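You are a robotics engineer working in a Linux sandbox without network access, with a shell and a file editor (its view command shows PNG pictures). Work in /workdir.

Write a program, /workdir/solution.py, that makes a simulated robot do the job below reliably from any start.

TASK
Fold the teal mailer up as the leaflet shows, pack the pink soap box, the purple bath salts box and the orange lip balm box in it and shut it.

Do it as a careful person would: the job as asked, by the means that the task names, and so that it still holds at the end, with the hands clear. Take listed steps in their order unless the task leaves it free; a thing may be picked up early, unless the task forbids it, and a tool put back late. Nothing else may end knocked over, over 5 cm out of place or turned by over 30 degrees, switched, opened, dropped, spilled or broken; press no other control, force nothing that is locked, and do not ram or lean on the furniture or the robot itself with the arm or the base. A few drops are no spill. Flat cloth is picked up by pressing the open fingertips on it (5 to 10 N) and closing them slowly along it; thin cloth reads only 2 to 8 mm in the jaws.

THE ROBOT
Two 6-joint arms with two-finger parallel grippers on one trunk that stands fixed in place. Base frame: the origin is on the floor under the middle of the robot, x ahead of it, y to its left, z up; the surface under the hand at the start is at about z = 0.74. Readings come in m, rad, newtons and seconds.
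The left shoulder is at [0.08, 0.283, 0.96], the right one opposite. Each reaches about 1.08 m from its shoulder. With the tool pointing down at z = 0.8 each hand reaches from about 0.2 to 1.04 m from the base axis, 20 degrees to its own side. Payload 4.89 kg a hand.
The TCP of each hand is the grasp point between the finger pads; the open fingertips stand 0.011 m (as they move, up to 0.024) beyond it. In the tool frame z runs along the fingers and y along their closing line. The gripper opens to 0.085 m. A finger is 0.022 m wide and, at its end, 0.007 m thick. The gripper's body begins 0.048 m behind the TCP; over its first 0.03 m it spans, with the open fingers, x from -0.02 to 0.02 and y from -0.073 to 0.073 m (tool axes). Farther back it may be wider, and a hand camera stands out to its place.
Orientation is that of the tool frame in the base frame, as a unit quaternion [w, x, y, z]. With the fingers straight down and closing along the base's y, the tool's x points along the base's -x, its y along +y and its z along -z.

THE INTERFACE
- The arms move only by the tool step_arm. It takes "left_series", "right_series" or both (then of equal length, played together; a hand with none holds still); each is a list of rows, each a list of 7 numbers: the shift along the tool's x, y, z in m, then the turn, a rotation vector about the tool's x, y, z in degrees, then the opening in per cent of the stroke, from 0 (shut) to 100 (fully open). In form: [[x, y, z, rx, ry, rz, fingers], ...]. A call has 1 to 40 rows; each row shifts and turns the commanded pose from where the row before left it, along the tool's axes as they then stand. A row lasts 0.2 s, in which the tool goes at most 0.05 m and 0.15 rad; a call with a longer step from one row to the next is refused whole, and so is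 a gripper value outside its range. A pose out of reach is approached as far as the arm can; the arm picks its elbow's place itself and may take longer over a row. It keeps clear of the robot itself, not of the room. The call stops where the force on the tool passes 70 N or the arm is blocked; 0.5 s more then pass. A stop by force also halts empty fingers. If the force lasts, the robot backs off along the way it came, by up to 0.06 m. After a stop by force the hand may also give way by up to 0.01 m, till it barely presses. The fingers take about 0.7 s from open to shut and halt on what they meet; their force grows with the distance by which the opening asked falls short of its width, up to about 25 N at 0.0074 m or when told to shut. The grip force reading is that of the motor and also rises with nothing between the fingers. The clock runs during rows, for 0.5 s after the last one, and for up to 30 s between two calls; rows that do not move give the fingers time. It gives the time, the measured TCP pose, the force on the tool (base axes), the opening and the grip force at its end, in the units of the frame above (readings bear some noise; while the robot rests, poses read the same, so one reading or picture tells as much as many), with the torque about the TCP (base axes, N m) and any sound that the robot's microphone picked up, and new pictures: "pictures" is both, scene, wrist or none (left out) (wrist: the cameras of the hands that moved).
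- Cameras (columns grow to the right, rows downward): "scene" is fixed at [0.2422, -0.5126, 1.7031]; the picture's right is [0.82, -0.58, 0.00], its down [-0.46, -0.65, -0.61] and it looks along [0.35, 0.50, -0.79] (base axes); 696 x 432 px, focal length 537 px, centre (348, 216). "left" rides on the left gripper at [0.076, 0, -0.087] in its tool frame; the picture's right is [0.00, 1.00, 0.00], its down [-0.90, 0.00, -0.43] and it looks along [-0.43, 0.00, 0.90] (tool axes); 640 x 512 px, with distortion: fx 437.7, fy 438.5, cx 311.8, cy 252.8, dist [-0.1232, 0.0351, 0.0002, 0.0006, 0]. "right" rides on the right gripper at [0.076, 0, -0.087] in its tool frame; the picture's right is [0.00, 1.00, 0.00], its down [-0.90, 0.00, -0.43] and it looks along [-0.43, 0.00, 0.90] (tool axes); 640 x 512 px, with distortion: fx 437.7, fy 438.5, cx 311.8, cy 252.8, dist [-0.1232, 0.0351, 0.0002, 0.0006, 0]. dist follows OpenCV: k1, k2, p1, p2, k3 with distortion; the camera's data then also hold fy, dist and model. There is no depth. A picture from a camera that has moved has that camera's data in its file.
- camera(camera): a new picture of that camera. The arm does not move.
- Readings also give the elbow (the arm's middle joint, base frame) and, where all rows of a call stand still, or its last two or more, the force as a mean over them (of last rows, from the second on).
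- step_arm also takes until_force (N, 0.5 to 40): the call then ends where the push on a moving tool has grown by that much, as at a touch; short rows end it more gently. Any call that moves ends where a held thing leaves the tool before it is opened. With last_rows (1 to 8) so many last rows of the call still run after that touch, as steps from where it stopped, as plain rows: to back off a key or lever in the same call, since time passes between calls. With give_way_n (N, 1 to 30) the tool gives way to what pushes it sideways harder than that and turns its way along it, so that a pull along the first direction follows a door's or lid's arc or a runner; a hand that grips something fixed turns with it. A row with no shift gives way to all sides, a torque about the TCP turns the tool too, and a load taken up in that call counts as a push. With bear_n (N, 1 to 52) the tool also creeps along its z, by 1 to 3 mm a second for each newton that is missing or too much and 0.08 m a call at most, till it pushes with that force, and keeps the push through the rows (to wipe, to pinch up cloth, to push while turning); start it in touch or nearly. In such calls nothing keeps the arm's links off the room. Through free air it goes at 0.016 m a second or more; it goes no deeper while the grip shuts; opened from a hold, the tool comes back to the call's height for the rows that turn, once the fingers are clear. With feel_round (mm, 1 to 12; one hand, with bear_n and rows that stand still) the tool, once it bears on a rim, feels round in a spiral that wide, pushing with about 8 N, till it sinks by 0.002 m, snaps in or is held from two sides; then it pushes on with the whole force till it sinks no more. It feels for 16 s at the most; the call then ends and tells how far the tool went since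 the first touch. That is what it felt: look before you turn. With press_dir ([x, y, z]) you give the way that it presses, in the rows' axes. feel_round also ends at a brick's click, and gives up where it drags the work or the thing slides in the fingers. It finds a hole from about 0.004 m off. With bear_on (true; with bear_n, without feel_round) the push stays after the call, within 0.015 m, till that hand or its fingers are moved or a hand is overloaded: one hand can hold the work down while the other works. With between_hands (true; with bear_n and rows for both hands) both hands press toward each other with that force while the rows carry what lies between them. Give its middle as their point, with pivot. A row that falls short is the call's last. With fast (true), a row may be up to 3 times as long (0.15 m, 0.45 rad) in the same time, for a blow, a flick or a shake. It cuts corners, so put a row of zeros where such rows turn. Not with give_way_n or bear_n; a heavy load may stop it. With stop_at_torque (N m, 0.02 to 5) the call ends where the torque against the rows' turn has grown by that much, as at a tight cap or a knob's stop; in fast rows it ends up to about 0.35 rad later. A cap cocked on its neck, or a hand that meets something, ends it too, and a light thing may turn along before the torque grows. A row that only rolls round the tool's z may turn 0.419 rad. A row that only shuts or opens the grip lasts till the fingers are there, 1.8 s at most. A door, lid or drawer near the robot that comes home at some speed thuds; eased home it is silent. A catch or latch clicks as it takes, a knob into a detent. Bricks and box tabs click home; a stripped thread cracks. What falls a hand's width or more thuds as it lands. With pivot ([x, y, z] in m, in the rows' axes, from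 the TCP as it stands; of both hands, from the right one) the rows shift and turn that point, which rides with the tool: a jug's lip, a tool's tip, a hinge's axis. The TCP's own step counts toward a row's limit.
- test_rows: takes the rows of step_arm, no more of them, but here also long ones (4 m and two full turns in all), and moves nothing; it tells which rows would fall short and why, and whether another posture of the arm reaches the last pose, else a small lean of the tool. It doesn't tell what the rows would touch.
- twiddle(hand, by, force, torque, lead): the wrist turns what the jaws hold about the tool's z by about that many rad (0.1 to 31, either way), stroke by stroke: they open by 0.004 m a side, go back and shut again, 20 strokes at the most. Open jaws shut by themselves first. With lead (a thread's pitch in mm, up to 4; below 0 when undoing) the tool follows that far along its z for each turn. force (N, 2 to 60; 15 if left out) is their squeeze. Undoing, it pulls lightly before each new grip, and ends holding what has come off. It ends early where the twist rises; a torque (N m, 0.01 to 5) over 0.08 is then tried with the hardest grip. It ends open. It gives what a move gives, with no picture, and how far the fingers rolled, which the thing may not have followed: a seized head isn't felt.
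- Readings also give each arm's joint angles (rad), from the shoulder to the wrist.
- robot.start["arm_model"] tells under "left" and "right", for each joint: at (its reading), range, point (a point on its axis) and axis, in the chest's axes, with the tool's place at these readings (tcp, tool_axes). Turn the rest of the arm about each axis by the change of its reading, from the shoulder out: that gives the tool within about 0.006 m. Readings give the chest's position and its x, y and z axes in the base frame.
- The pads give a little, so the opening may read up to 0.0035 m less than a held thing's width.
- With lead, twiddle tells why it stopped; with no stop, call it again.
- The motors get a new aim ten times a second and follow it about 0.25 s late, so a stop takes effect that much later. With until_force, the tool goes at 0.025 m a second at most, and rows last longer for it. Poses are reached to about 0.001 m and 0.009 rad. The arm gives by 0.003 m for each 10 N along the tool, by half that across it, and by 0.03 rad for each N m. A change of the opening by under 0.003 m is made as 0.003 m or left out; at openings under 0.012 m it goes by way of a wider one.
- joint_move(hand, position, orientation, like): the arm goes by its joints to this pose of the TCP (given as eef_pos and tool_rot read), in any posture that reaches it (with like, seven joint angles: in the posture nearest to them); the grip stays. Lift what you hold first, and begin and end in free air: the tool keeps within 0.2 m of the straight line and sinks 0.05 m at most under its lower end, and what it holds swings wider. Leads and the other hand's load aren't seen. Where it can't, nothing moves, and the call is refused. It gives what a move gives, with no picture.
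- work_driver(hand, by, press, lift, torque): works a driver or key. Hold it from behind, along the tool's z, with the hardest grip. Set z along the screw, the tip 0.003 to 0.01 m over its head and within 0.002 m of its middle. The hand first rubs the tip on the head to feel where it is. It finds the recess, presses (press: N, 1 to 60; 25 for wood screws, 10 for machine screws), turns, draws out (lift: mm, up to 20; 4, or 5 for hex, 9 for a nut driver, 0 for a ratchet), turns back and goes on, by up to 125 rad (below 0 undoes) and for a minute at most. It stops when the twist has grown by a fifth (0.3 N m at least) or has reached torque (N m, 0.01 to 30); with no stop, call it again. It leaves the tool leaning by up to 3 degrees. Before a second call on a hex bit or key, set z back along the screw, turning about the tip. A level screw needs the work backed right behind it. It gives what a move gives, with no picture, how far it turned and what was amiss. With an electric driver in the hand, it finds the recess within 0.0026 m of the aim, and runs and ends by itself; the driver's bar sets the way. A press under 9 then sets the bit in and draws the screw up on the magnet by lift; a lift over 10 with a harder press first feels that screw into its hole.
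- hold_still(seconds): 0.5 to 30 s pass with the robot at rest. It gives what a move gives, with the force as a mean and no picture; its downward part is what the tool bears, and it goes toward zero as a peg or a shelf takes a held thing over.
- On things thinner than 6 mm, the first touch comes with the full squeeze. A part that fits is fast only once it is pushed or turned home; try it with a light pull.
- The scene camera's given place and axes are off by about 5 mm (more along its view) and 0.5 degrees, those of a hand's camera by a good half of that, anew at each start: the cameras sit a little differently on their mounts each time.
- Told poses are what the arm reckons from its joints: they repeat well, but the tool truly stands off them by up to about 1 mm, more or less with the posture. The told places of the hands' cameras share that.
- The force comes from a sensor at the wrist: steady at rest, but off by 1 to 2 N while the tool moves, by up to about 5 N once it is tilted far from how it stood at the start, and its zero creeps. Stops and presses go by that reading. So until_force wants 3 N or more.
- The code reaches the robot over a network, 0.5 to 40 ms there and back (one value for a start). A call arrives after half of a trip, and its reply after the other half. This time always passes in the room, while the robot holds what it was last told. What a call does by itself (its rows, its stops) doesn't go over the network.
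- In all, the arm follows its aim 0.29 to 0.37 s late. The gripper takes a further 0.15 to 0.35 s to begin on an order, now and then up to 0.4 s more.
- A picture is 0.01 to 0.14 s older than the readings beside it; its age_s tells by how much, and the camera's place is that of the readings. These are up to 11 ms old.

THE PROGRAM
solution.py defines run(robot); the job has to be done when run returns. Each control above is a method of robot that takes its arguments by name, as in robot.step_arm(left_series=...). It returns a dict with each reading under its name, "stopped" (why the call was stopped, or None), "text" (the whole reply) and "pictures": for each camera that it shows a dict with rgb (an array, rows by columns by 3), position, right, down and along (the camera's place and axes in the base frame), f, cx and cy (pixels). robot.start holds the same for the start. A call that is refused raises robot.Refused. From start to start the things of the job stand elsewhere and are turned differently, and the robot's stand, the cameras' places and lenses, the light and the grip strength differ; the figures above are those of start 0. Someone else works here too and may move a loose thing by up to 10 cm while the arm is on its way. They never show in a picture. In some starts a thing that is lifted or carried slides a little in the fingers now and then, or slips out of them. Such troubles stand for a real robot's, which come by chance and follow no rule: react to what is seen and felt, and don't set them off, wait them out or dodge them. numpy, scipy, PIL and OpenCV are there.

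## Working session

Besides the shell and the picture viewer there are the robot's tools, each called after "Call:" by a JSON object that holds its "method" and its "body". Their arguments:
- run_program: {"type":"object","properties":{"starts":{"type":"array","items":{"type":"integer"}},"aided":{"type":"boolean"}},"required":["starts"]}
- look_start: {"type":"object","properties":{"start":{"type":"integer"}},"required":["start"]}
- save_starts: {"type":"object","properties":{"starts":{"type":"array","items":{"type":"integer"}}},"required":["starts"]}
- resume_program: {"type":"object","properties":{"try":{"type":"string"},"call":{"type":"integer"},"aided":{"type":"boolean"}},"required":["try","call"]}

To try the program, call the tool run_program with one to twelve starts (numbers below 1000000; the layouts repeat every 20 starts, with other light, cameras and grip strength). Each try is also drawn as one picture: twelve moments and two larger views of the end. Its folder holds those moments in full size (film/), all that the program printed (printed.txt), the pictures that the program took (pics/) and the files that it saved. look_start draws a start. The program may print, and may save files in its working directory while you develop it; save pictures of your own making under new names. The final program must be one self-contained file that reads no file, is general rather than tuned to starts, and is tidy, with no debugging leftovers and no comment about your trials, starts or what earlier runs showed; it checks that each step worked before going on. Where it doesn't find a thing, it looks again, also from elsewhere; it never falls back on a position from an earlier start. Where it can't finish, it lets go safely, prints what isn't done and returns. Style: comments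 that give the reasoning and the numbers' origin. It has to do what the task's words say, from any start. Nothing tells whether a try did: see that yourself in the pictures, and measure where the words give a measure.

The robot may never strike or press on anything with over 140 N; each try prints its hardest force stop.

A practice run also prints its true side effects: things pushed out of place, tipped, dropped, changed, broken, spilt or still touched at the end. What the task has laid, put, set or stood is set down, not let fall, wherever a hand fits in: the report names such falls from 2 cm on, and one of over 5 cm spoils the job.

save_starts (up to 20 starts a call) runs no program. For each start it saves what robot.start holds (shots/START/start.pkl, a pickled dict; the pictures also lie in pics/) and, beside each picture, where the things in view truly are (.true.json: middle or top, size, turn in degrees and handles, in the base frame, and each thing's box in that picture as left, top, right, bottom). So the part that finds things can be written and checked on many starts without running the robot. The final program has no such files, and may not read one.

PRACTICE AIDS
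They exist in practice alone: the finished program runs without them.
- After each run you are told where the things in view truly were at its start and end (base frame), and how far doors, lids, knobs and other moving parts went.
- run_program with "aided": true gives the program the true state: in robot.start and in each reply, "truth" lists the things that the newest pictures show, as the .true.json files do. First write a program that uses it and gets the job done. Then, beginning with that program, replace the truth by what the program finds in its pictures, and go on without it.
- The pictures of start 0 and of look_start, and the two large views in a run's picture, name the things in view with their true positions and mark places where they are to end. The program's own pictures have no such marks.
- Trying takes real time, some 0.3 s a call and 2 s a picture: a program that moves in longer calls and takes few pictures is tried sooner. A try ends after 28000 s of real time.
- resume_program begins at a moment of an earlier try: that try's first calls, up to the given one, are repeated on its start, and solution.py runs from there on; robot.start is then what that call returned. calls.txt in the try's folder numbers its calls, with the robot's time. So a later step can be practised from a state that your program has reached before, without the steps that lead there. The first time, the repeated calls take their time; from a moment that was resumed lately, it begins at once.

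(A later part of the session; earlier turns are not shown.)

```bash
cd /workdir && for f in dev/base2.py dev/st2.py dev/st.py; do echo "#### $f"; cat $f; done
```

```text
#### dev/base2.py
import numpy as np, cv2, pickle, time
from scipy.spatial.transform import Rotation as Rot
np.set_printoptions(precision=4,suppress=True,linewidth=200)
def quat2R(q): return Rot.from_quat([q[1],q[2],q[3],q[0]]).as_matrix()
def unit(v): v=np.asarray(v,float); return v/np.linalg.norm(v)
def framex(z,x):
    z=unit(z); x=np.asarray(x,float); x=unit(x-z*(x@z)); return np.column_stack([x,np.cross(z,x),z])
def rot(ax,deg): return Rot.from_rotvec(unit(ax)*np.radians(deg)).as_matrix()
def sind(a): return np.sin(np.radians(a))
def cosd(a): return np.cos(np.radians(a))
Z=np.array([0,0,1.])
def tipz(w): return (11+np.sqrt(57.3**2-(w/2-5.4)**2)-43.7)/1000
def tool(cam,du=0,dv=0):
    """tool axes in the mailer frame: camera toward azimuth cam (0=+u, 90=+v), top leaning du toward +u and dv toward +v"""
    z=unit([-np.tan(np.radians(du)),-np.tan(np.radians(dv)),-1]); R=framex([0,0,-1],[cosd(cam),sind(cam),0])
    ax=np.cross([0,0,-1],z)
    return R if np.linalg.norm(ax)<1e-9 else rot(ax,np.degrees(np.arccos(-z[2])))@R
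SH={'front wall':'F','back wall':'B','lid':'lid','tuck flap':'tuck','left outer wall':'Lo','left wall top':'Lt','left inner wall':'Li','right outer wall':'Ro','right wall top':'Rt','right inner wall':'Ri','left front ear':'LFe','right front ear':'RFe','left back ear':'LBe','right back ear':'RBe','left lid wing':'Lw','right lid wing':'Rw'}
LOG=open('log.txt','w')
def log(*a): print(*a,file=LOG,flush=True)
L,R_='left','right'
class Bot:
    def __init__(s,robot):
        s.r=robot; s.last=robot.start; s.T={}; s.n=0; s.A={}
        s.w={h:float(np.clip(robot.start[h+'_width']*1000,0,85)) for h in('left','right')}
        s.cmd={h:s.pose(h) for h in('left','right')}
        s.note(robot.start); s.setframe([0,0],0)
    def note(s,r):
        s.now={t['name']:t for t in r.get('truth',[])}
        s.T.update(s.now)
        s.A.update({v:s.now['teal mailer '+k]['now'] for k,v in SH.items() if 'teal mailer '+k in s.now})
    def setframe(s,xy,yaw):
        s.O=np.array([xy[0],xy[1],0.74]); s.M=rot(Z,yaw); s.yaw=yaw
    def mailer(s):
        m=s.T['teal mailer']; ax=[]
        for k,sg in(('front wall',-1),('back wall',1),('lid',1)):
            t=s.now.get('teal mailer '+k)
            if t: ax.append(np.degrees(np.arctan2(sg*t['axis'][1],sg*t['axis'][0])))
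        s.setframe(m['centre'],(m['yaw']+ax[0])/2 if ax and abs(ax[0]-m['yaw'])<2 else m['yaw'])
    def P(s,p): return s.O+s.M@np.array(p,float)/1000
    def loc(s,p): return s.M.T@(p-s.O)*1000
    def angles(s):
        m=s.now.get('teal mailer')
        return (f"M({' '.join(f'{x:.0f}' for x in s.loc(np.array(m['centre'])))}) y{m['yaw']-s.yaw:.0f}{' t'+str(m['tilt']) if m['tilt'] else ''} " if m else '')+' '.join(f"{v}={s.now['teal mailer '+k]['now']:.0f}" for k,v in SH.items() if 'teal mailer '+k in s.now and s.fresh(v))
    shown={}
    def fresh(s,v):
        if abs(s.A[v]-s.shown.get(v,0))<1.5: return False
        s.shown[v]=s.A[v]; return True
    def pose(s,h): return np.array(s.last[h+'_eef_pos']),quat2R(s.last[h+'_tool_rot'])
    def tip(s,h,cmd=False):
        p,R=s.cmd[h] if cmd else s.pose(h); return s.loc(p+R[:,2]*tipz(s.w[h]))
    def force(s,h): return s.M.T@s.last[h+'_force']
    def path(s,way,step=40,turn=0.13,**kw):
        """way: {hand:[(tip mm,R or None,opening mm or None),...]} in the work frame, equal lengths"""
        wk=[]; rows={h:[] for h in way}; poses={h:[] for h in way}
        cur={h:(s.cmd[h][0]+s.cmd[h][1][:,2]*tipz(s.w[h]),s.cmd[h][1],s.w[h]) for h in way}
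        q7={h:s.last[h+'_joint angles'][6] for h in way}
        for k in range(max(len(v) for v in way.values())):
            n=1; goal={}; st={}
            for h in way:
                p0,R0,w0=cur[h]; p,R,w=(list(way[h][min(k,len(way[h])-1)])+[None,None])[:3]
                p=p0 if p is None else s.P(p); R=R0 if R is None else s.M@R; w=w0 if w is None else w; goal[h]=p,R,w
                ax=np.cross(R0[:,2],R[:,2]); sw=ax/max(np.linalg.norm(ax),1e-12)*np.arctan2(np.linalg.norm(ax),R0[:,2]@R[:,2])
                T=(Rot.from_rotvec(sw).as_matrix()@R0).T@R; tw=np.arctan2(T[1,0],T[0,0]); sg=1 if h=='right' else -1
                if abs(tw)>1.5: tw=min((tw,tw-np.sign(tw)*2*np.pi),key=lambda t:abs(q7[h]+sg*t))
                q7[h]+=sg*tw; st[h]=sw,tw
                ang=np.hypot(np.linalg.norm(sw),tw); d=np.linalg.norm(p-p0)
                n=int(max(n,np.ceil(d*1000/step-1e-6),np.ceil(ang/turn-1e-6),np.ceil((d+ang*0.025+abs(tipz(w)-tipz(w0)))/0.048)))
            wk+=[k]*n
            for h in way:
                p0,R0,w0=cur[h]; p,R,w=goal[h]
                sw,tw=st[h]; Rc=R0; pc=p0-R0[:,2]*tipz(w0)
                for i in range(1,n+1):
                    Rn=Rot.from_rotvec(sw*i/n).as_matrix()@R0@Rot.from_rotvec([0,0,tw*i/n]).as_matrix(); wn=w0+(w-w0)*i/n; pn=p0+(p-p0)*i/n-Rn[:,2]*tipz(wn)
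                    rows[h].append([float(x) for x in list(Rc.T@(pn-pc))+list(Rot.from_matrix(Rc.T@Rn).as_rotvec(degrees=True))+[np.clip(wn/0.85,0,100)]]); poses[h].append((pn,Rn,wn)); Rc,pc=Rn,pn
                cur[h]=goal[h]
        N=len(rows[h])
        for i in range(0,N,40):
            s.raw(**{h+'_series':rows[h][i:i+40] for h in way},**kw)
            for h in way:
                pn,Rn,w=poses[h][min(i+40,N)-1]; s.cmd[h]=(pn,Rn); s.w[h]=w
            short=[l for l in s.last['text'].split('\n') if 'as far as' in l or 'short' in l or 'clear' in l]
            if s.last['stopped'] or short or 'bear_n' in kw:
                for h in way:
                    s.cmd[h]=(s.pose(h)[0],s.cmd[h][1]) if ('until_force' in kw or not s.last['stopped']) and not short else s.pose(h)
                if 'left the tool' in (s.last['stopped'] or ''):
                    log('left-the-tool',s.n,s.last['stopped'][:40])
                    row=int(s.last['stopped'].split('row ')[1].split()[0]); k=wk[i+row-1]
                    return s.path({h:v[min(k,len(v)-1):] for h,v in way.items()},step,turn,**kw)
                if short or (s.last['stopped'] and 'until_force' not in kw):
                    log('STOP',s.n,s.last['stopped'],short); raise RuntimeError('stop')
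                if s.last['stopped']: break
            for h in way:
                e=np.linalg.norm(s.pose(h)[0]-s.cmd[h][0])
                if 0.0015<e and np.linalg.norm(s.last[h+'_force'])<2.5: s.cmd[h]=(s.pose(h)[0],s.cmd[h][1])
                if e>0.012: log('OFF',s.n,h,round(e*1000),[l for l in s.last['text'].split('\n') if not l.startswith(('left','right','chest','time_s','truth'))])
        return s.last
    def go(s,h,p,R=None,w=None,**kw): return s.path({h:[(p,R,w)]},**kw)
    def by(s,h,d,**kw): return s.go(h,s.tip(h,True)+np.asarray(d),**kw)
    def grip(s,h,w):
        s.raw(**{h+'_series':[[0,0,0,0,0,0,float(np.clip(w/0.85,0,100))]]}); s.w[h]=w
    def bear(s,h,F,n=4):
        R=s.cmd[h][1]
        s.raw(**{h+'_series':[[0,0,0,0,0,0,min(100,s.w[h]/0.85)]]*n},bear_n=F,bear_on=True,press_dir=[float(x) for x in R.T@-Z])
        s.cmd[h]=(s.pose(h)[0],R)
    def raw(s,**kw):
        s.last=s.r.step_arm(**kw); s.n+=1; s.note(s.last); return s.last
    def look(s,c):
        r=s.r.camera(camera=c); s.n+=1; s.note(r); return r['pictures'][c]
    def say(s,tag,h=None):
        r=s.last
        snd=[l for l in r['text'].split('\n') if 'sound' in l or 'heard' in l or 'click' in l]
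        f=lambda v:'('+' '.join(f'{x:.1f}' for x in v)+')'
        hs=' '.join(f"{k[0].upper()}{f(s.tip(k))} F{f(s.force(k))}"+(f" w{r[k+'_width']*1000:.1f}" if 0.0005<r[k+'_width']<0.084 else '') for k in ([h] if h else ['left','right']))
        log(f"[{s.n}] {tag}: {r['time_s']:.0f}s {hs} {'stop' if r['stopped'] else ''}| {s.angles()}",*snd)
#### dev/st2.py
def ear_tip(su,sv,wall,a,rho=36,r=28,off=10):
    up=np.array([0,sv*cosd(wall),sind(wall)]); inn=np.array([0,-sv*sind(wall),cosd(wall)]); U=np.array([su,0,0.])
    return np.array([su*90,sv*56.5,1.5])+r*up+rho*(U*cosd(a)+inn*sind(a))+off*(U*sind(a)-inn*cosd(a))
def ear_way(su,sv,wall,top=150):
    way=[]; K=[-15,30,60,100,142]
    for a in list(np.linspace(-15 if sv>0 else -28,top,13))+[110,70]:
        if sv>0: cam,du,dv=[np.interp(a,K,k) for k in([90,75,60,40,30],[44,44,40,32,20],[0,-9,-20,-28,-28])]
        else: cam,du,dv=90,np.interp(a,[0,60],[8,15]),0
        way.append((a,(ear_tip(su,sv,wall,a,np.interp(a,[0,60],[42,37]),30,np.interp(a,[0,60],[13,10])),tool(-90+su*cam,su*du,dv),0)))
    return way
def D2(a): return np.array([cosd(a),sind(a)])
def side_pose(su,q,tilt,w): return (np.array([su*q[0],0,q[1]]),tool(-90,su*tilt,0),w)
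def raise_way(su):
    way=[]
    for a in np.linspace(12,92,28):
        tilt=25; depth=np.interp(a,[12,25,92],[24,27,22])
        q=np.array([93.3,1.5])+131*D2(a)+1.5*D2(a-90)-depth*D2(max(a,90-tilt))+np.interp(a,[50,70],[11,7])*D2(-tilt)
        way.append((a,side_pose(su,q,tilt,0)))
    return way
def roll_way(su,end=172):
    way=[]
    for f in np.linspace(0,end,36):
        hinge=np.array([93.3,1.5])+65*D2(91)+6.9*D2(91+min(f,90))
        rho=np.interp(f,[0,60,end],[42,42,44]); c=hinge+rho*D2(91+f)+1.5*D2(1+f)
        tilt=np.interp(f,[0,60,100,150],[25,25,22,0])
        # inner edge of the inner fingertip; its outer edge lies 5 mm further in and touches first until the panel is square to the tool
        tipin=c+np.interp(f,[70,110],[5,0])*D2(-tilt)
        w=np.interp(f,[0,15],[0,1])*max(0,(96.5-tipin[0])/cosd(tilt))+np.interp(f,[0,15,60,90],[0,8,8,0])
        way.append((f,side_pose(su,tipin+w/2*D2(-tilt),tilt,w)))
    return way
def hold(b,h,p,R,F=35,w=85,z=3,brace=(0,0)):
    z+=w/2*abs(R[2,1])+11*abs(R[2,0])
    b.path({h:[([p[0],p[1],z+30],R,w),([p[0],p[1],z+12],),([p[0],p[1],z+3],)]},step=30); b.bear(h,F)
    b.off=np.zeros(3)
    for k in range(2):
        e=b.force(h)*[1,1,0]+[*brace,0]
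        if np.linalg.norm(e)<2.5: break
        b.path({h:[(b.tip(h,True)+e/4,),(None,),(None,)]},bear_n=F,bear_on=True,press_dir=[float(x) for x in -R.T@Z]); b.off+=e/4
    b.say('hold',h)
def unhold(b,h,up=60):
    p=b.tip(h,True)-b.off; ax=-b.M.T@b.cmd[h][1][:,2]
    b.path({h:[(p+Z*14,),(p+Z*20,),(p+Z*20+ax*up,)]},step=20); b.cmd[h]=(b.pose(h)[0],b.cmd[h][1])
def scoop(b,h,f,legs):
    R=f.R(0); pd=[float(x) for x in -R.T@f.o]
    at=lambda a:f.h+f.r*f.dirn(a)+1.5*f.dirn(a+90)-3*Z+5*f.o
    p=at(0)+4*f.o
    b.path({h:[(p+Z*40,R,0),(p+Z*14,),(p+Z*7,),(p+Z*3,)]},step=30); b.bear(h,3,6)
    b.path({h:[(None,)]*(8 if legs[0][1]>10 else 14)},bear_n=legs[0][1]+1,press_dir=pd); b.say('edge',h)
    a0=0
    for a1,F in legs:
        d=(b.tip(h,True)-at(a0))*[1,1,0]; log('shift',d)
        b.path({h:[(at(a)+d,) for a in np.linspace(a0,a1,int((a1-a0)/3)+1)[1:]]},bear_n=F,press_dir=pd); b.say('lift',h); a0=a1
    b.path({h:[(at(a)+d+f.o*(a0-a)*0.2,) for a in np.linspace(a0,5,9)[1:]]}); b.say('rel',h)
def dwell(b,t): b.last=b.r.hold_still(seconds=t); b.n+=1; b.note(b.last)
def front(b):
    b.mailer(); RH=tool(90,0,25); b.path({L:[([-22,-125,100],tool(-180),0)],R_:[([0,20,60],RH,85)]})
    hold(b,R_,(0,20),RH,brace=(0,-3))
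    f=Flap((-22,-56.5),(0,-1),65,-180); scoop(b,L,f,[(42,12)])
    b.path({L:[f.at(8,30,5,30,-8),f.at(8,30,5,30)]+f.seq([(8,30,5,30),(20,30,13,30),(55,30,16,30),(90,30,16,26)],4)}); b.say('push')
    b.path({L:f.seq([(90,30,16,26),(142,42,16,24)],4)}); dwell(b,4); b.say('push')
    b.path({L:f.seq([(142,42,16,24),(66,20,16,40)],8)}); b.say('rel',L)
    b.by(L,[0,-20,50]); unhold(b,R_); b.say('done')
def back(b):
    b.mailer(); RH=tool(-90,0,-20)
    b.path({L:[([-200,-50,120],tool(-180),0),([-200,150,120],)],R_:[([0,20,120],),([0,160,120],RH,85)]})
    hold(b,R_,(0,160),RH,brace=(0,3)); b.go(L,[0,300,60])
    f=Flap((0,231),(0,1),59,-180); scoop(b,L,f,[(42,12)])
    t=15; unhold(b,R_,20); b.go(R_,[0,20,50],tool(-90)); hold(b,R_,(0,20),tool(-90)); b.mailer()
    e=np.array([174.5+59*cosd(t),59*sind(t)]); a=np.degrees(np.arctan2(e[1],e[0]))
    f=Flap((0,56.5),(0,1),np.hypot(*e),-180)
    b.path({L:[f.at(a,22,14,50,-8),f.at(a,22,14,50)]}); b.say('under',L)
    b.path({L:f.seq([(a,22,14,50,0),(15,22,20,50,1),(30,22,20,50,2),(65,15,22,50,2),],2.5)}); b.say('lift',L)
    b.path({L:f.seq([(65,15,22,50,2),(36,20,22,50,2)],4)}); b.say('lift',L)
    unhold(b,R_); b.path({R_:[([180,0,90],tool(0,20,0))]}); hold(b,R_,(180,0),tool(0,20,0)); b.mailer()
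    b.path({L:f.seq([(36,20,22,50),(90,10,22,50),(150,0,22,50)],3)}); dwell(b,4); b.say('push')
    b.path({L:f.seq([(150,0,22,50),(72,10,22,50)],5)}); b.say('rel')
    b.by(L,[0,0,60]); unhold(b,R_); b.say('done')
def park(b,h):
    su=1 if h==R_ else -1
    b.go(h,[su*210,-40,200],tool(-90+90*su))
def ears(b,su,svs=(1,-1)):
    h,g=(R_,L) if su>0 else (L,R_); b.mailer()
    RH=tool(-90-90*su,-18*su,-2)
    if len(svs)>1: b.path({g:[([-su*70,-30,180],RH,24),([-su*50,-4,70],)]}); hold(b,g,(-38*su,0),RH,w=24); b.mailer()
    for sv in svs:
        W=[w for a,w in ear_way(su,sv,77,146)]; p,R,w=W[0]
        b.path({h:([([su*175,20,70],R,0),([su*170,p[1],45],)] if sv>0 else [([su*135,-60,100],R,0),(p+Z*50,)])+W[:13]},step=15); dwell(b,3); b.say('ear',h)
        b.path({h:W[13:]+[(W[-1][0]+[su*45,-sv*10,60],)]}); b.say('ear',h)
def side(b,su,sc=True):
    h,g=(R_,L) if su>0 else (L,R_); b.mailer()
    if sc: b.go(h,[su*235,0,80],tool(-90),0); b.look(h); f=Flap((161.7*su,0),(su,0),67,-90); scoop(b,h,f,[(15,8),(35,12),(54,12)])
    W=[w for a,w in raise_way(su)]
    b.path({h:[([su*242,0,5],W[0][1],0),([su*235,0,5],),([su*230,0,5],),([su*225,0,5],)]}); b.say('under',h)
    for i in (0,5,10): b.path({h:W[i:i+5]}); b.say('raise',h)
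    b.path({h:W[15:]}); b.say('raise',h)
    W=[w for a,w in roll_way(su)]
    for i in range(0,36,6):
        b.path({h:W[i:i+6]}); b.say('roll',h)
    b.go(h,[su*90,0,22],None,8); b.grip(h,0); b.look('scene'); b.say('pinch',h); log(b.last['text'][:0],b.last[h+'_grasp_force'])
    b.grip(h,30); b.say('open',h); b.by(h,[0,0,90]); b.say('up',h); b.look(h)

def slide(b,h,xy,yaw=-90,u=0):
    for k in range(4):
        b.mailer(); p=b.loc(np.array([xy[0],xy[1],0.74])); dy=near(yaw-b.yaw,0,360)
        if np.hypot(*p[:2])<8 and abs(dy)<4: break
        b.path({h:[([u,-15,110],tool(-90,0,-12),70),([u,-5,20],),([u,-5,12],),([u,-5,5],)]})
        b.bear(h,18); p[2]=b.tip(h)[2]
        b.go(h,p*[1.05,1.05,1]+[u,-5,0],rot(Z,dy)@tool(-90,0,-12),step=8,turn=0.05); b.say('slid',h)
        b.by(h,[0,0,120])
#### dev/st.py
def near(a,b,per=180): return b+(a-b+per/2)%per-per/2
def shift_box(b,h,name,xy,yaw=None):
    t=b.T[name]; b.setframe([0,0],0); c=np.array(t['centre'])*1000; W=t['size'][1]*1000
    cam=near(t['yaw'],180); cam2=cam if yaw is None else near(yaw,cam)
    b.go(h,[c[0],c[1],80],tool(cam),W+24); b.path({h:[([c[0],c[1],20],),([c[0],c[1],9],)]},step=20)
    b.grip(h,W-3); b.say('grip',h); log(b.last[h+'_grasp_force'])
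    z=b.tip(h,True)[2]
    b.path({h:[([c[0],c[1],60],),([xy[0],xy[1],60],tool(cam2)),([xy[0],xy[1],z+10],)]}); b.go(h,[xy[0],xy[1],z+0.5],step=4); b.say('set',h)
    b.grip(h,W+16); b.by(h,[0,0,80]); log(b.T[name])
def drag(b,h,xy,yaw):
    for k in range(5):
        b.mailer(); p=b.loc(np.array([xy[0],xy[1],0.74])); dy=near(yaw-b.yaw,0,360)
        if np.hypot(*p[:2])<5 and abs(dy)<3: break
        b.go(h,[0,0,50],tool(-90),85); b.path({h:[([0,0,20],),([0,0,12],),([0,0,5],)]})
        b.bear(h,12); p[2]=b.tip(h)[2]-6
        b.by(h,[0,0,-6]); b.go(h,p*[1.1,1.1,1],tool(-90+dy*1.1),step=8,turn=0.05); b.say('dragged',h)
        b.by(h,[0,0,50])
def hold(b,h,p,R,F=35,w=85,z=3,brace=(0,0)):
    z+=7*np.hypot(*R[:2,2])
    b.path({h:[([p[0],p[1],z+30],R,w),([p[0],p[1],z+12],),([p[0],p[1],z+3],)]},step=30); b.bear(h,F); b.say('hold',h)
    for k in range(2):
        e=b.force(h)*[1,1,0]+[*brace,0]
        if np.linalg.norm(e)<2: break
        b.path({h:[(b.tip(h,True)+e/4,),(None,),(None,)]},bear_n=F,bear_on=True,press_dir=[float(x) for x in -R.T@Z]); b.say('null',h)
class Flap:
    """poses for the finger whose inner face carries a panel's free edge"""
    def __init__(s,hinge,out,r,cam):
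        s.h=np.array([*hinge,1.5]); s.o=np.array([*out,0.]); s.r=r; s.cam=cam
    def dirn(s,a): return s.o*cosd(a)+Z*sind(a)
    def R(s,tilt): return tool(s.cam,tilt*s.o[0],tilt*s.o[1])
    def at(s,a,tilt,depth,w,shrink=0,shift=0):
        edge=s.h+(s.r-shrink)*s.dirn(a)+1.5*s.dirn(a-90)
        corner=edge-depth*s.dirn(max(a,90-tilt))
        return (corner+s.dirn(180-tilt)*w/2+shift,s.R(tilt),w)
    def seq(s,keys,da,shift=0):
        k=np.array(keys,float); A=np.linspace(k[0,0],k[-1,0],int(abs(k[-1,0]-k[0,0])/da)+2)[1:]; o=np.argsort(k[:,0])
        return [s.at(a,*[np.interp(a,k[o,0],k[o,i]) for i in range(1,k.shape[1])],shift=shift) for a in A]
def engage(b,h,f,F=8):
    p,R,w=f.at(0,5,0,50,-4)
    b.path({h:[(p+Z*40,R,w),(p+Z*14,),(p+Z*7,),(p+Z*3,)]},step=30); b.bear(h,3,6); b.say('table',h)
    b.path({h:[(None,)]*8},bear_n=F,press_dir=[float(x) for x in -R.T@f.o]); b.say('edge',h)
    d=b.tip(h,True)-f.at(0,5,0,50)[0]; log('shift',d); return d
def front(b):
    b.mailer(); RH=tool(90,0,25); b.path({L:[([-22,-110,100],tool(-180),50)],R_:[([0,20,60],RH,85)]})
    hold(b,R_,(0,20),RH,brace=(0,-3))
    f=Flap((-22,-56.5),(0,-1),65,-180); d=engage(b,L,f)
    b.path({L:f.seq([(0,5,0,50),(14,5,0,50)],2,d)},bear_n=8,press_dir=[float(x) for x in -f.R(5).T@f.o]); b.say('lift')
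    b.path({L:f.seq([(14,5,0,50),(30,22,4,50)],2,d)}); b.say('lift')
    b.path({L:f.seq([(30,22,4,50),(55,25,16,40),(90,30,16,26)],4,d)}); b.say('push')
    b.path({L:f.seq([(90,30,16,26),(135,40,16,24)],4,d)}); b.say('push')
    b.path({L:f.seq([(135,40,16,24),(66,20,16,40)],8,d)}); b.say('rel',L)
    b.by(L,[0,-20,50]); b.by(R_,[0,0,40]); b.say('done')
def back(b):
    b.mailer()
    b.path({L:[([-200,-50,120],tool(-180),50),([-200,150,120],)],R_:[([0,10,60],tool(-90,0,0),85)]})
    hold(b,R_,(0,10),tool(-90,0,0),brace=(0,2)); b.go(L,[0,270,60])
    f=Flap((0,56.5),(0,1),233.5,-180); d=engage(b,L,f,6)
    for k in ([(0,5,0,50,0),(3,5,0,50,1)],[(3,5,0,50,1),(10,5,0,50,2)],[(10,5,0,50,2),(20,5,0,50,2.5)],[(20,5,0,50,2.5),(40,8,0,50,3)],[(40,8,0,50,3),(62,10,20,50,0)],[(62,10,20,50,0),(30,8,20,50,0)]):
        b.path({L:f.seq(k,0.6 if k[0][0]<10 else 2,d)}); b.say('lift',L)
    b.path({R_:[([0,10,90],),([180,0,90],tool(0,20,0))]}); hold(b,R_,(180,0),tool(0,20,0)); b.mailer()
    for k in ([(30,8,20,50),(90,10,22,50)],[(90,10,22,50),(120,10,22,50)],[(120,10,22,50),(135,10,22,50)],[(135,10,22,50),(140,10,22,50)],[(140,10,22,50),(66,10,22,50)]):
        b.path({L:f.seq(k,2.5)}); b.say('push')
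    b.by(L,[0,0,60]); b.by(R_,[0,0,60]); b.say('done')
def run(robot):
    b=Bot(robot)
    shift_box(b,R_,'purple bath salts box',(640,-80),0)
    b.go(L,[500,450,200]); drag(b,R_,(0.44,0.15),-90); front(b); back(b)
```

```bash
cd /workdir && for f in dev/st3.py dev/pack_old.py dev/close_ok.py dev/mock.py dev/chk.py dev/lib.py dev/L; do echo "#### $f"; cat $f; done; tail -40 runs/035_start19/solution.py
```

```text
#### dev/st3.py
def txt(b): log([l for l in b.last['text'].split('\n') if not l.startswith(('left','right','chest','time_s','truth','head'))])
def dr(x): return np.array([0,-sind(x),cosd(x)])
def lidframe(b):
    B=b.A['B']; return np.array([0,56.5+65*cosd(B),1.5+65*sind(B)]),B-90+b.A['lid']
def pinch_front(b,g):
    su=1 if g==R_ else -1; R=tool(-90+90*su,20*su,0); v=-56.5-45*cosd(b.A['F'])
    b.path({g:[([su*70,v-10,130],R,24),([su*47,v,80],),([su*35,v,46],)]},step=25); b.grip(g,0); b.say('pinch',g)
def unpinch(b,g):
    su=1 if g==R_ else -1
    b.grip(g,24); p=b.tip(g,True); b.path({g:[(p+[su*14,0,40],),([su*200,-70,170],)]})
def wing_pose(su,H,a,w,s=50,rho=41,lean=25):
    U=np.array([su,0,0.]); n=dr(a+90); out=U*sind(w)-n*cosd(w)
    p=H+U*82+s*dr(a)+rho*(U*cosd(w)+n*sind(w))+10.5*out
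    az=np.array([su*sind(w),cosd(w)])*np.tan(np.radians(lean))
    return p,tool(-90+su*(180-max(w,15)),*np.degrees(np.arctan(az))),0
def wing(b,su,top):
    h=R_ if su>0 else L; H,a=lidframe(b); P=lambda w:wing_pose(su,H,a,w)
    p,R,_=P(-22)
    b.path({h:[([su*230,-20,150],tool(-90+su*120),0),([su*230,p[1]+10,140],R),(p,)]})
    for w0,w1 in((-22,50),(50,100),(100,top)):
        b.path({h:[P(w) for w in np.linspace(w0,w1,9)[1:]]}); b.say('wing',h)
    dwell(b,3)
    b.path({h:[P(w) for w in np.linspace(top,65,7)[1:]]+[([su*200,-30,150],)]}); b.say('rel',h)
def flap(b,h,top=112):
    H,a=lidframe(b); t0=b.A['tuck']; K=H+109.5*dr(a); U=np.array([20 if h==R_ else -20,0,0]); R=tool(-90)
    E=K+59*dr(a+t0)+U
    b.path({h:[(U*8+[0,0,280],R,0),(E+Z*30,),(E+Z*4,)]}); b.say('above',h)
    def P(t):
        d=np.interp(t,[60,100],[59,52]); return K+U+d*dr(a+t)+1.5*abs(sind(a+t))*Z,tool(-90,0,-np.interp(t,[50,110],[0,25])),0
    b.go(h,E-Z*5,step=3); b.say('on',h)
    for t1,t2 in((t0+15,45),(45,80),(80,top)):
        b.path({h:[P(t) for t in np.linspace(t1,t2,7)]}); b.say('flap',h)
    b.path({h:[P(t) for t in np.linspace(top,55,5)[1:]]}); b.by(h,[0,0,40]); b.say('rel',h)
def straddle(H,a,t,delta,u,cam,d1=36,extra=0):
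    K=H+109.5*dr(a)+[u,0,0]; phi=a-delta; P1=K+d1*dr(a+t)+1.5*dr(a+t-90)
    w=((P1-K)@dr(a+90)+1.5)/cosd(delta)
    return P1-(w-extra)/2*dr(phi+90),tool(cam,0,-phi),w+extra
#### dev/pack_old.py
def pack(b,h,name,u,lean):
    t=b.T[name]; b.mailer(); c=b.loc(np.array([*t['centre'][:2],.74])); W=t['size'][1]*1000; H=t['size'][2]*1000
    cam=near(t['yaw']-b.yaw,-90); s=1 if h==R_ else -1; far=s*max(250,abs(c[0])); up=H-11
    b.path({h:[([far,-30,130],tool(-90),W+24),([far,c[1],110],),([c[0],c[1],60],tool(cam)),([c[0],c[1],28],),([c[0],c[1],up+(tipz(W)-tipz(W+24))*1000],)]},step=30)
    b.grip(h,W-3); b.say('grip',h); up=b.tip(h)[2]
    R=tool(-90,lean,0); p=np.array([u+np.sign(lean)*W/2*(1-cosd(lean))+up*sind(lean),2,3+W/2*abs(sind(lean))+up*cosd(lean)])
    b.path({h:[([c[0],c[1],45],),([far,c[1],45],),([far,-5,45],tool(-90)),([s*160,-5,90],),([p[0]*0.8,-3,90],R),(p+Z*14,)]}); dwell(b,0.6); b.say('carry',h)
    b.go(h,p+Z*0.5,step=4); b.say('set',h)
    b.grip(h,W+(11 if lean else 4)); b.say('open',h)
    b.path({h:[(p-R[:,2]*25,),([0,-10,100],tool(-90)),([s*220,-40,120],)]}); b.look('scene'); log(b.loc(np.array(b.T[name]['centre'])),b.T[name]['yaw']-b.yaw)
def run(robot):
    b=Bot(robot); b.look('scene'); b.mailer()
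    b.path({L:[([-120,-30,140],),([-250,-40,180],tool(-90))],R_:[([80,-20,140],),([250,-40,180],tool(-90))]}); b.look('scene')
    for n,c,y,S in(('pink soap box',[.66,.445,.75],78,[.07,.046,.02]),('purple bath salts box',[.64,-.08,.749],0,[.07,.046,.018]),('orange lip balm box',[.652,-.165,.749],-42,[.066,.03,.018])):
        b.T[n]=dict(centre=c,yaw=y,size=S)
    pack(b,R_,'purple bath salts box',48,-18); pack(b,R_,'orange lip balm box',-56,18); pack(b,L,'pink soap box',-8,0)
    b.go(R_,[0,-30,170],tool(-90),85); b.look(R_); b.say('end')
    for n in b.now:
        if 'box' in n: log(n,b.loc(np.array(b.T[n]['centre'])),b.T[n]['yaw']-b.yaw)
#### dev/close_ok.py
def run(robot):
    b=Bot(robot); b.look('scene'); b.mailer(); b.say('start')
    pinch_front(b,L); b.mailer(); wing(b,1,160); unpinch(b,L); b.look('scene'); b.mailer()
    pinch_front(b,R_); b.mailer(); wing(b,-1,160); b.look('scene'); b.mailer(); flap(b,L); h=L; g=R_
    b.grip(g,24); p=b.tip(g,True); RH=tool(0,25,0)
    b.path({g:[(p+[14,0,40],),([110,-60,100],RH,24),([110,-35,90],)]}); b.look('scene'); b.say('free'); b.mailer()
    hold(b,g,(99,-30),RH,F=20,w=24,z=64); b.mailer()
    H,a=lidframe(b); u=-10; cam=-180; T=122
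    S=lambda a,t,d,**k:straddle(H,a,t,d,u,cam,**k)
    p,R,w=S(a,50,0,d1=40,extra=10)
    b.path({h:[(p+Z*30,R,w),(p,)]+[S(a,t,0,d1=np.interp(t,[50,110],[40,36]),extra=np.interp(t,[100,112],[10,0])) for t in np.linspace(55,112,10)]}); b.say('straddle')
    for a0,a1 in((0,24),(24,40),(40,56),(56,64)):
        b.path({h:[S(x,np.interp(x,[0,40],[112,T]),np.interp(x,[0,60],[0,30])) for x in np.linspace(a0,a1,6)[1:]]}); b.say('close')
    b.look('scene')
    def back(a,phi,w,s=82): return H+[u,0,0]+s*dr(a)+1.5*dr(a-90)+w/2*dr(phi+90),tool(cam,0,-phi),w
    b.path({h:[back(66,34,50,78),back(70,30,70)]}); b.say('open',h)
    for a0,a1 in((70,80),(80,88),(88,92)):
        b.path({h:[back(x,np.interp(x,[70,88],[30,15]),70) for x in np.linspace(a0,a1,6)[1:]]}); b.say('press',h)
    dwell(b,4); b.say('dwell',h); b.by(h,[0,0,70],step=8); b.say('up',h); unhold(b,g); dwell(b,10); b.look('scene'); b.say('end',h); log(b.A)
#### dev/mock.py
"""Kinematic stand-in for the robot: checks row limits, reach and room."""
import sys,os,pickle,json,glob,copy,numpy as np
sys.path.insert(0,'/workdir/dev')
import model as m
from scipy.spatial.transform import Rotation as Rot
class Refused(Exception): pass
class Mock:
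    Refused=Refused
    def __init__(s,n):
        s.start=pickle.load(open(f'/workdir/shots/{n}/start.pkl','rb')); T={}
        for f in glob.glob(f'/workdir/shots/{n}/pics/*.true.json'):
            for t in json.load(open(f))['things']: T[t['name']]=t
        s.start['truth']=list(T.values()); s.r=copy.deepcopy(s.start); s.n=0; s.lim={}; s.tag=''
        s.P={h:(np.array(s.r[h+'_eef_pos']),Rot.from_quat(np.roll(s.r[h+'_tool_rot'],-1)).as_matrix()) for h in('left','right')}
    def step_arm(s,**kw):
        s.n+=1; s.r=dict(s.r,stopped=None,text='',pictures={}); N=None
        for h in s.P:
            rows=kw.get(h+'_series')
            if rows is None: continue
            assert 1<=len(rows)<=40 and N in(None,len(rows)); N=len(rows); json.dumps(rows)
            p,R=s.P[h]; q=s.r[h+'_joint angles']
            for r in rows:
                assert np.linalg.norm(r[:3])<=.0501 and np.linalg.norm(np.radians(r[3:6]))<=(.419 if r[3]==r[4]==0 else .1501) and 0<=r[6]<=100,r
                p=p+R@r[:3]; R=R@Rot.from_rotvec(r[3:6],degrees=True).as_matrix()
                q,e=m.arm_ik(h,p,R,q)
                if e>2e-3: print('REACH',s.n,s.tag,h,p.round(3),round(e,3)); break
                C=m.cap_pts(m.arm_caps(h,q)); y=max(a[1]+b for a,b in C)
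                if y>s.lim.get('y',(0,))[0]: s.lim['y']=(round(y,3),s.n,s.tag)
                rg=m.AM[h]['range']
                if any(not rg[i][0]<=q[i]<=rg[i][1] for i in(0,1,3,4,5,6)): print('RANGE',s.n,s.tag,h,np.round(q,2)); break
            s.P[h]=p,R; s.r.update({h+'_eef_pos':p,h+'_tool_rot':np.roll(Rot.from_matrix(R).as_quat(),1),h+'_width':rows[-1][6]*.00085,h+'_joint angles':q})
        g=m.arms_gap(s.r['left_joint angles'],s.r['right_joint angles'])
        if g<.015: print('ARMS',s.n,s.tag,round(g,3))
        s.r['time_s']+=.2*N+.5; return s.r
    def hold_still(s,seconds): s.r=dict(s.r,time_s=s.r['time_s']+seconds); return s.r
    def camera(s,camera): return dict(pictures={camera:s.start['pictures'][camera]},truth=s.r['truth'],text='')
if __name__=='__main__':
    import runpy; os.chdir('/tmp')
    for n in sys.argv[1:]:
        r=Mock(int(n)); runpy.run_path('/workdir/solution.py')['run'](r); print(n,'ok',r.n,round(r.r['time_s']),r.lim)
#### dev/chk.py
import sys; sys.path.insert(0,'/workdir/dev')
import os; os.chdir('/tmp')
exec(open('/workdir/dev/base2.py').read()); exec(open('/workdir/dev/st.py').read())
import model as m
def H(p,R,w): return (np.array(p,float)+R[:,2]*(24.2-tipz(w)*1000),R,w)
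def gap(a,b):
    a=H(*a);b=H(*b); d=m.dist_boxes(m.grip_points(*a),*b); k=min(d,key=lambda k:d[k].min()); d2=m.dist_boxes(m.grip_points(*b),*a); k2=min(d2,key=lambda k:d2[k].min())
    return round(float(min(d[k].min(),d2[k2].min())),1),k2,k
def clr(A,h,lim=8): return m.clearance(A,*H(*h),lim)
QS={'left':None,'right':None}
def ik(h,wp,O=(0.44,0.15)):
    p,R,w=wp; M=rot(Z,-90); Rb=M@R; tcp=np.array([*O,0.74])+M@np.array(p,float)/1000-Rb[:,2]*tipz(w)
    q,e=m.arm_ik(h,tcp,Rb,QS[h]); 
    if e<1e-3: QS[h]=q
    return q,e
def room(h,q):
    P=m.cap_pts(m.arm_caps(h,q)); return dict(ymax=round(max(p[1]+r for p,r in P),3),ymin=round(min(p[1]-r for p,r in P),3),zmin=round(min(p[2]-r for p,r in P)-.74,3))
def show(items,name='m'):
    ims=[np.vstack([m.render(A,[H(*h) for h in hs],view=v,size=330,scale=0.75) for v in ((-35,25),(0,0),(0,90))]) for A,hs in items]
    cv2.imwrite(f'/workdir/view/{name}.png',np.hstack(ims))
#### dev/lib.py
import sys,glob,time; sys.path.insert(0,'/workdir/dev')
for f in sorted(glob.glob('/workdir/src/[1-3]_*.py')): exec(compile(open(f).read(),f,'exec'))
from dat import load
np.set_printoptions(precision=1,suppress=True,linewidth=200)
def blank(): return {'x':600,'y':150,'yaw':0,**dict.fromkeys(HINGES,0.),**dict.fromkeys(MOUNT_SPREAD,0.)}
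def draw(view,state,rgb,col=(255,0,255),scale=1):
    im=cv2.resize(rgb,None,fx=scale,fy=scale); place,_=mailer_outline(state,view.pose(state)[0])
    for p in view.project(place(state),state): cv2.circle(im,tuple(np.int32(((p+.5)*scale-.5)*8).tolist()),6,col,-1,cv2.LINE_AA,3)
    return im[...,::-1]
#### dev/L
#!/bin/bash
cat $(ls -d /workdir/runs/* | tail -1)/log.txt
    W=[w for a,w in raise_way(su)]
    b.path({h:[([su*242,0,5],W[0][1],0),([su*235,0,5],),([su*230,0,5],),([su*225,0,5],)]}); b.say('under',h)
    for i in (0,5,10): b.path({h:W[i:i+5]}); b.say('raise',h)
    b.path({h:W[15:]}); b.say('raise',h)
    W=[w for a,w in roll_way(su)]
    for i in range(0,36,6):
        b.path({h:W[i:i+6]}); b.say('roll',h)
    b.go(h,[su*90,0,22],None,8); b.grip(h,0); b.look('scene'); b.say('pinch',h); log(b.last['text'][:0],b.last[h+'_grasp_force'])
    b.grip(h,30); b.say('open',h); b.by(h,[0,0,90]); b.say('up',h); b.look(h)

def slide(b,h,xy,yaw=-90,u=0):
    for k in range(4):
        b.mailer(); p=b.loc(np.array([xy[0],xy[1],0.74])); dy=near(yaw-b.yaw,0,360)
        if np.hypot(*p[:2])<8 and abs(dy)<4: break
        b.path({h:[([u,-15,110],tool(-90,0,-12),70),([u,-5,20],),([u,-5,12],),([u,-5,5],)]})
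        b.bear(h,18); p[2]=b.tip(h)[2]
        b.go(h,p*[1.05,1.05,1]+[u,-5,0],rot(Z,dy)@tool(-90,0,-12),step=8,turn=0.05); b.say('slid',h)
        b.by(h,[0,0,120])
def earhold(b,g,su):
    u=su*97.5; R=tool(-90+90*su,0,-3)
    b.path({g:[([u*0.7,-10,130],R,56),([u,0,100],),([u,0,72],),([u,0,68],)]}); b.bear(g,14); b.say('on ears',g)
    z=b.tip(g)[2]
    W=[]
    for w in np.arange(52,19,-4): W+=[([u,0,z-12*((56-w)/36)**1.2],None,w),(None,)]
    b.path({g:W}); b.say('closing',g)
    b.bear(g,25); b.say('held',g)
def run(robot):
    b=Bot(robot); b.look('scene'); b.mailer(); b.off=np.zeros(3); su=1; h=R_; g=L
    W=[w for a,w in raise_way(su)]
    b.path({h:[([su*242,0,5],W[0][1],0),([su*235,0,5],),([su*230,0,8],),([su*225,0,12],),([su*220,0,17],)]+W[3:]}); b.say('raise',h)
    W=[w for a,w in roll_way(su)]
    b.path({h:W[:14]}); b.say('roll',h)
    b.path({h:W[14:22]}); b.say('roll',h)
    b.path({h:W[22:28]}); b.say('roll',h)
    unhold(b,g,100); b.look('scene'); b.say('free'); b.mailer(); earhold(b,g,-su); b.say('both')
    for i in range(28,36,4):
        b.path({h:W[i:i+4]}); b.say('roll',h)
    b.go(h,[su*90,0,22],None,8); b.grip(h,0); b.look('scene'); b.say('pinch',h); log(b.last[h+'_grasp_force'])
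    b.by(h,[0,0,-6],step=2); b.say('down',h)
    b.grip(h,30); b.say('open',h); b.by(h,[0,0,90]); b.by(g,[0,0,50]); b.say('up'); b.look(h)
```

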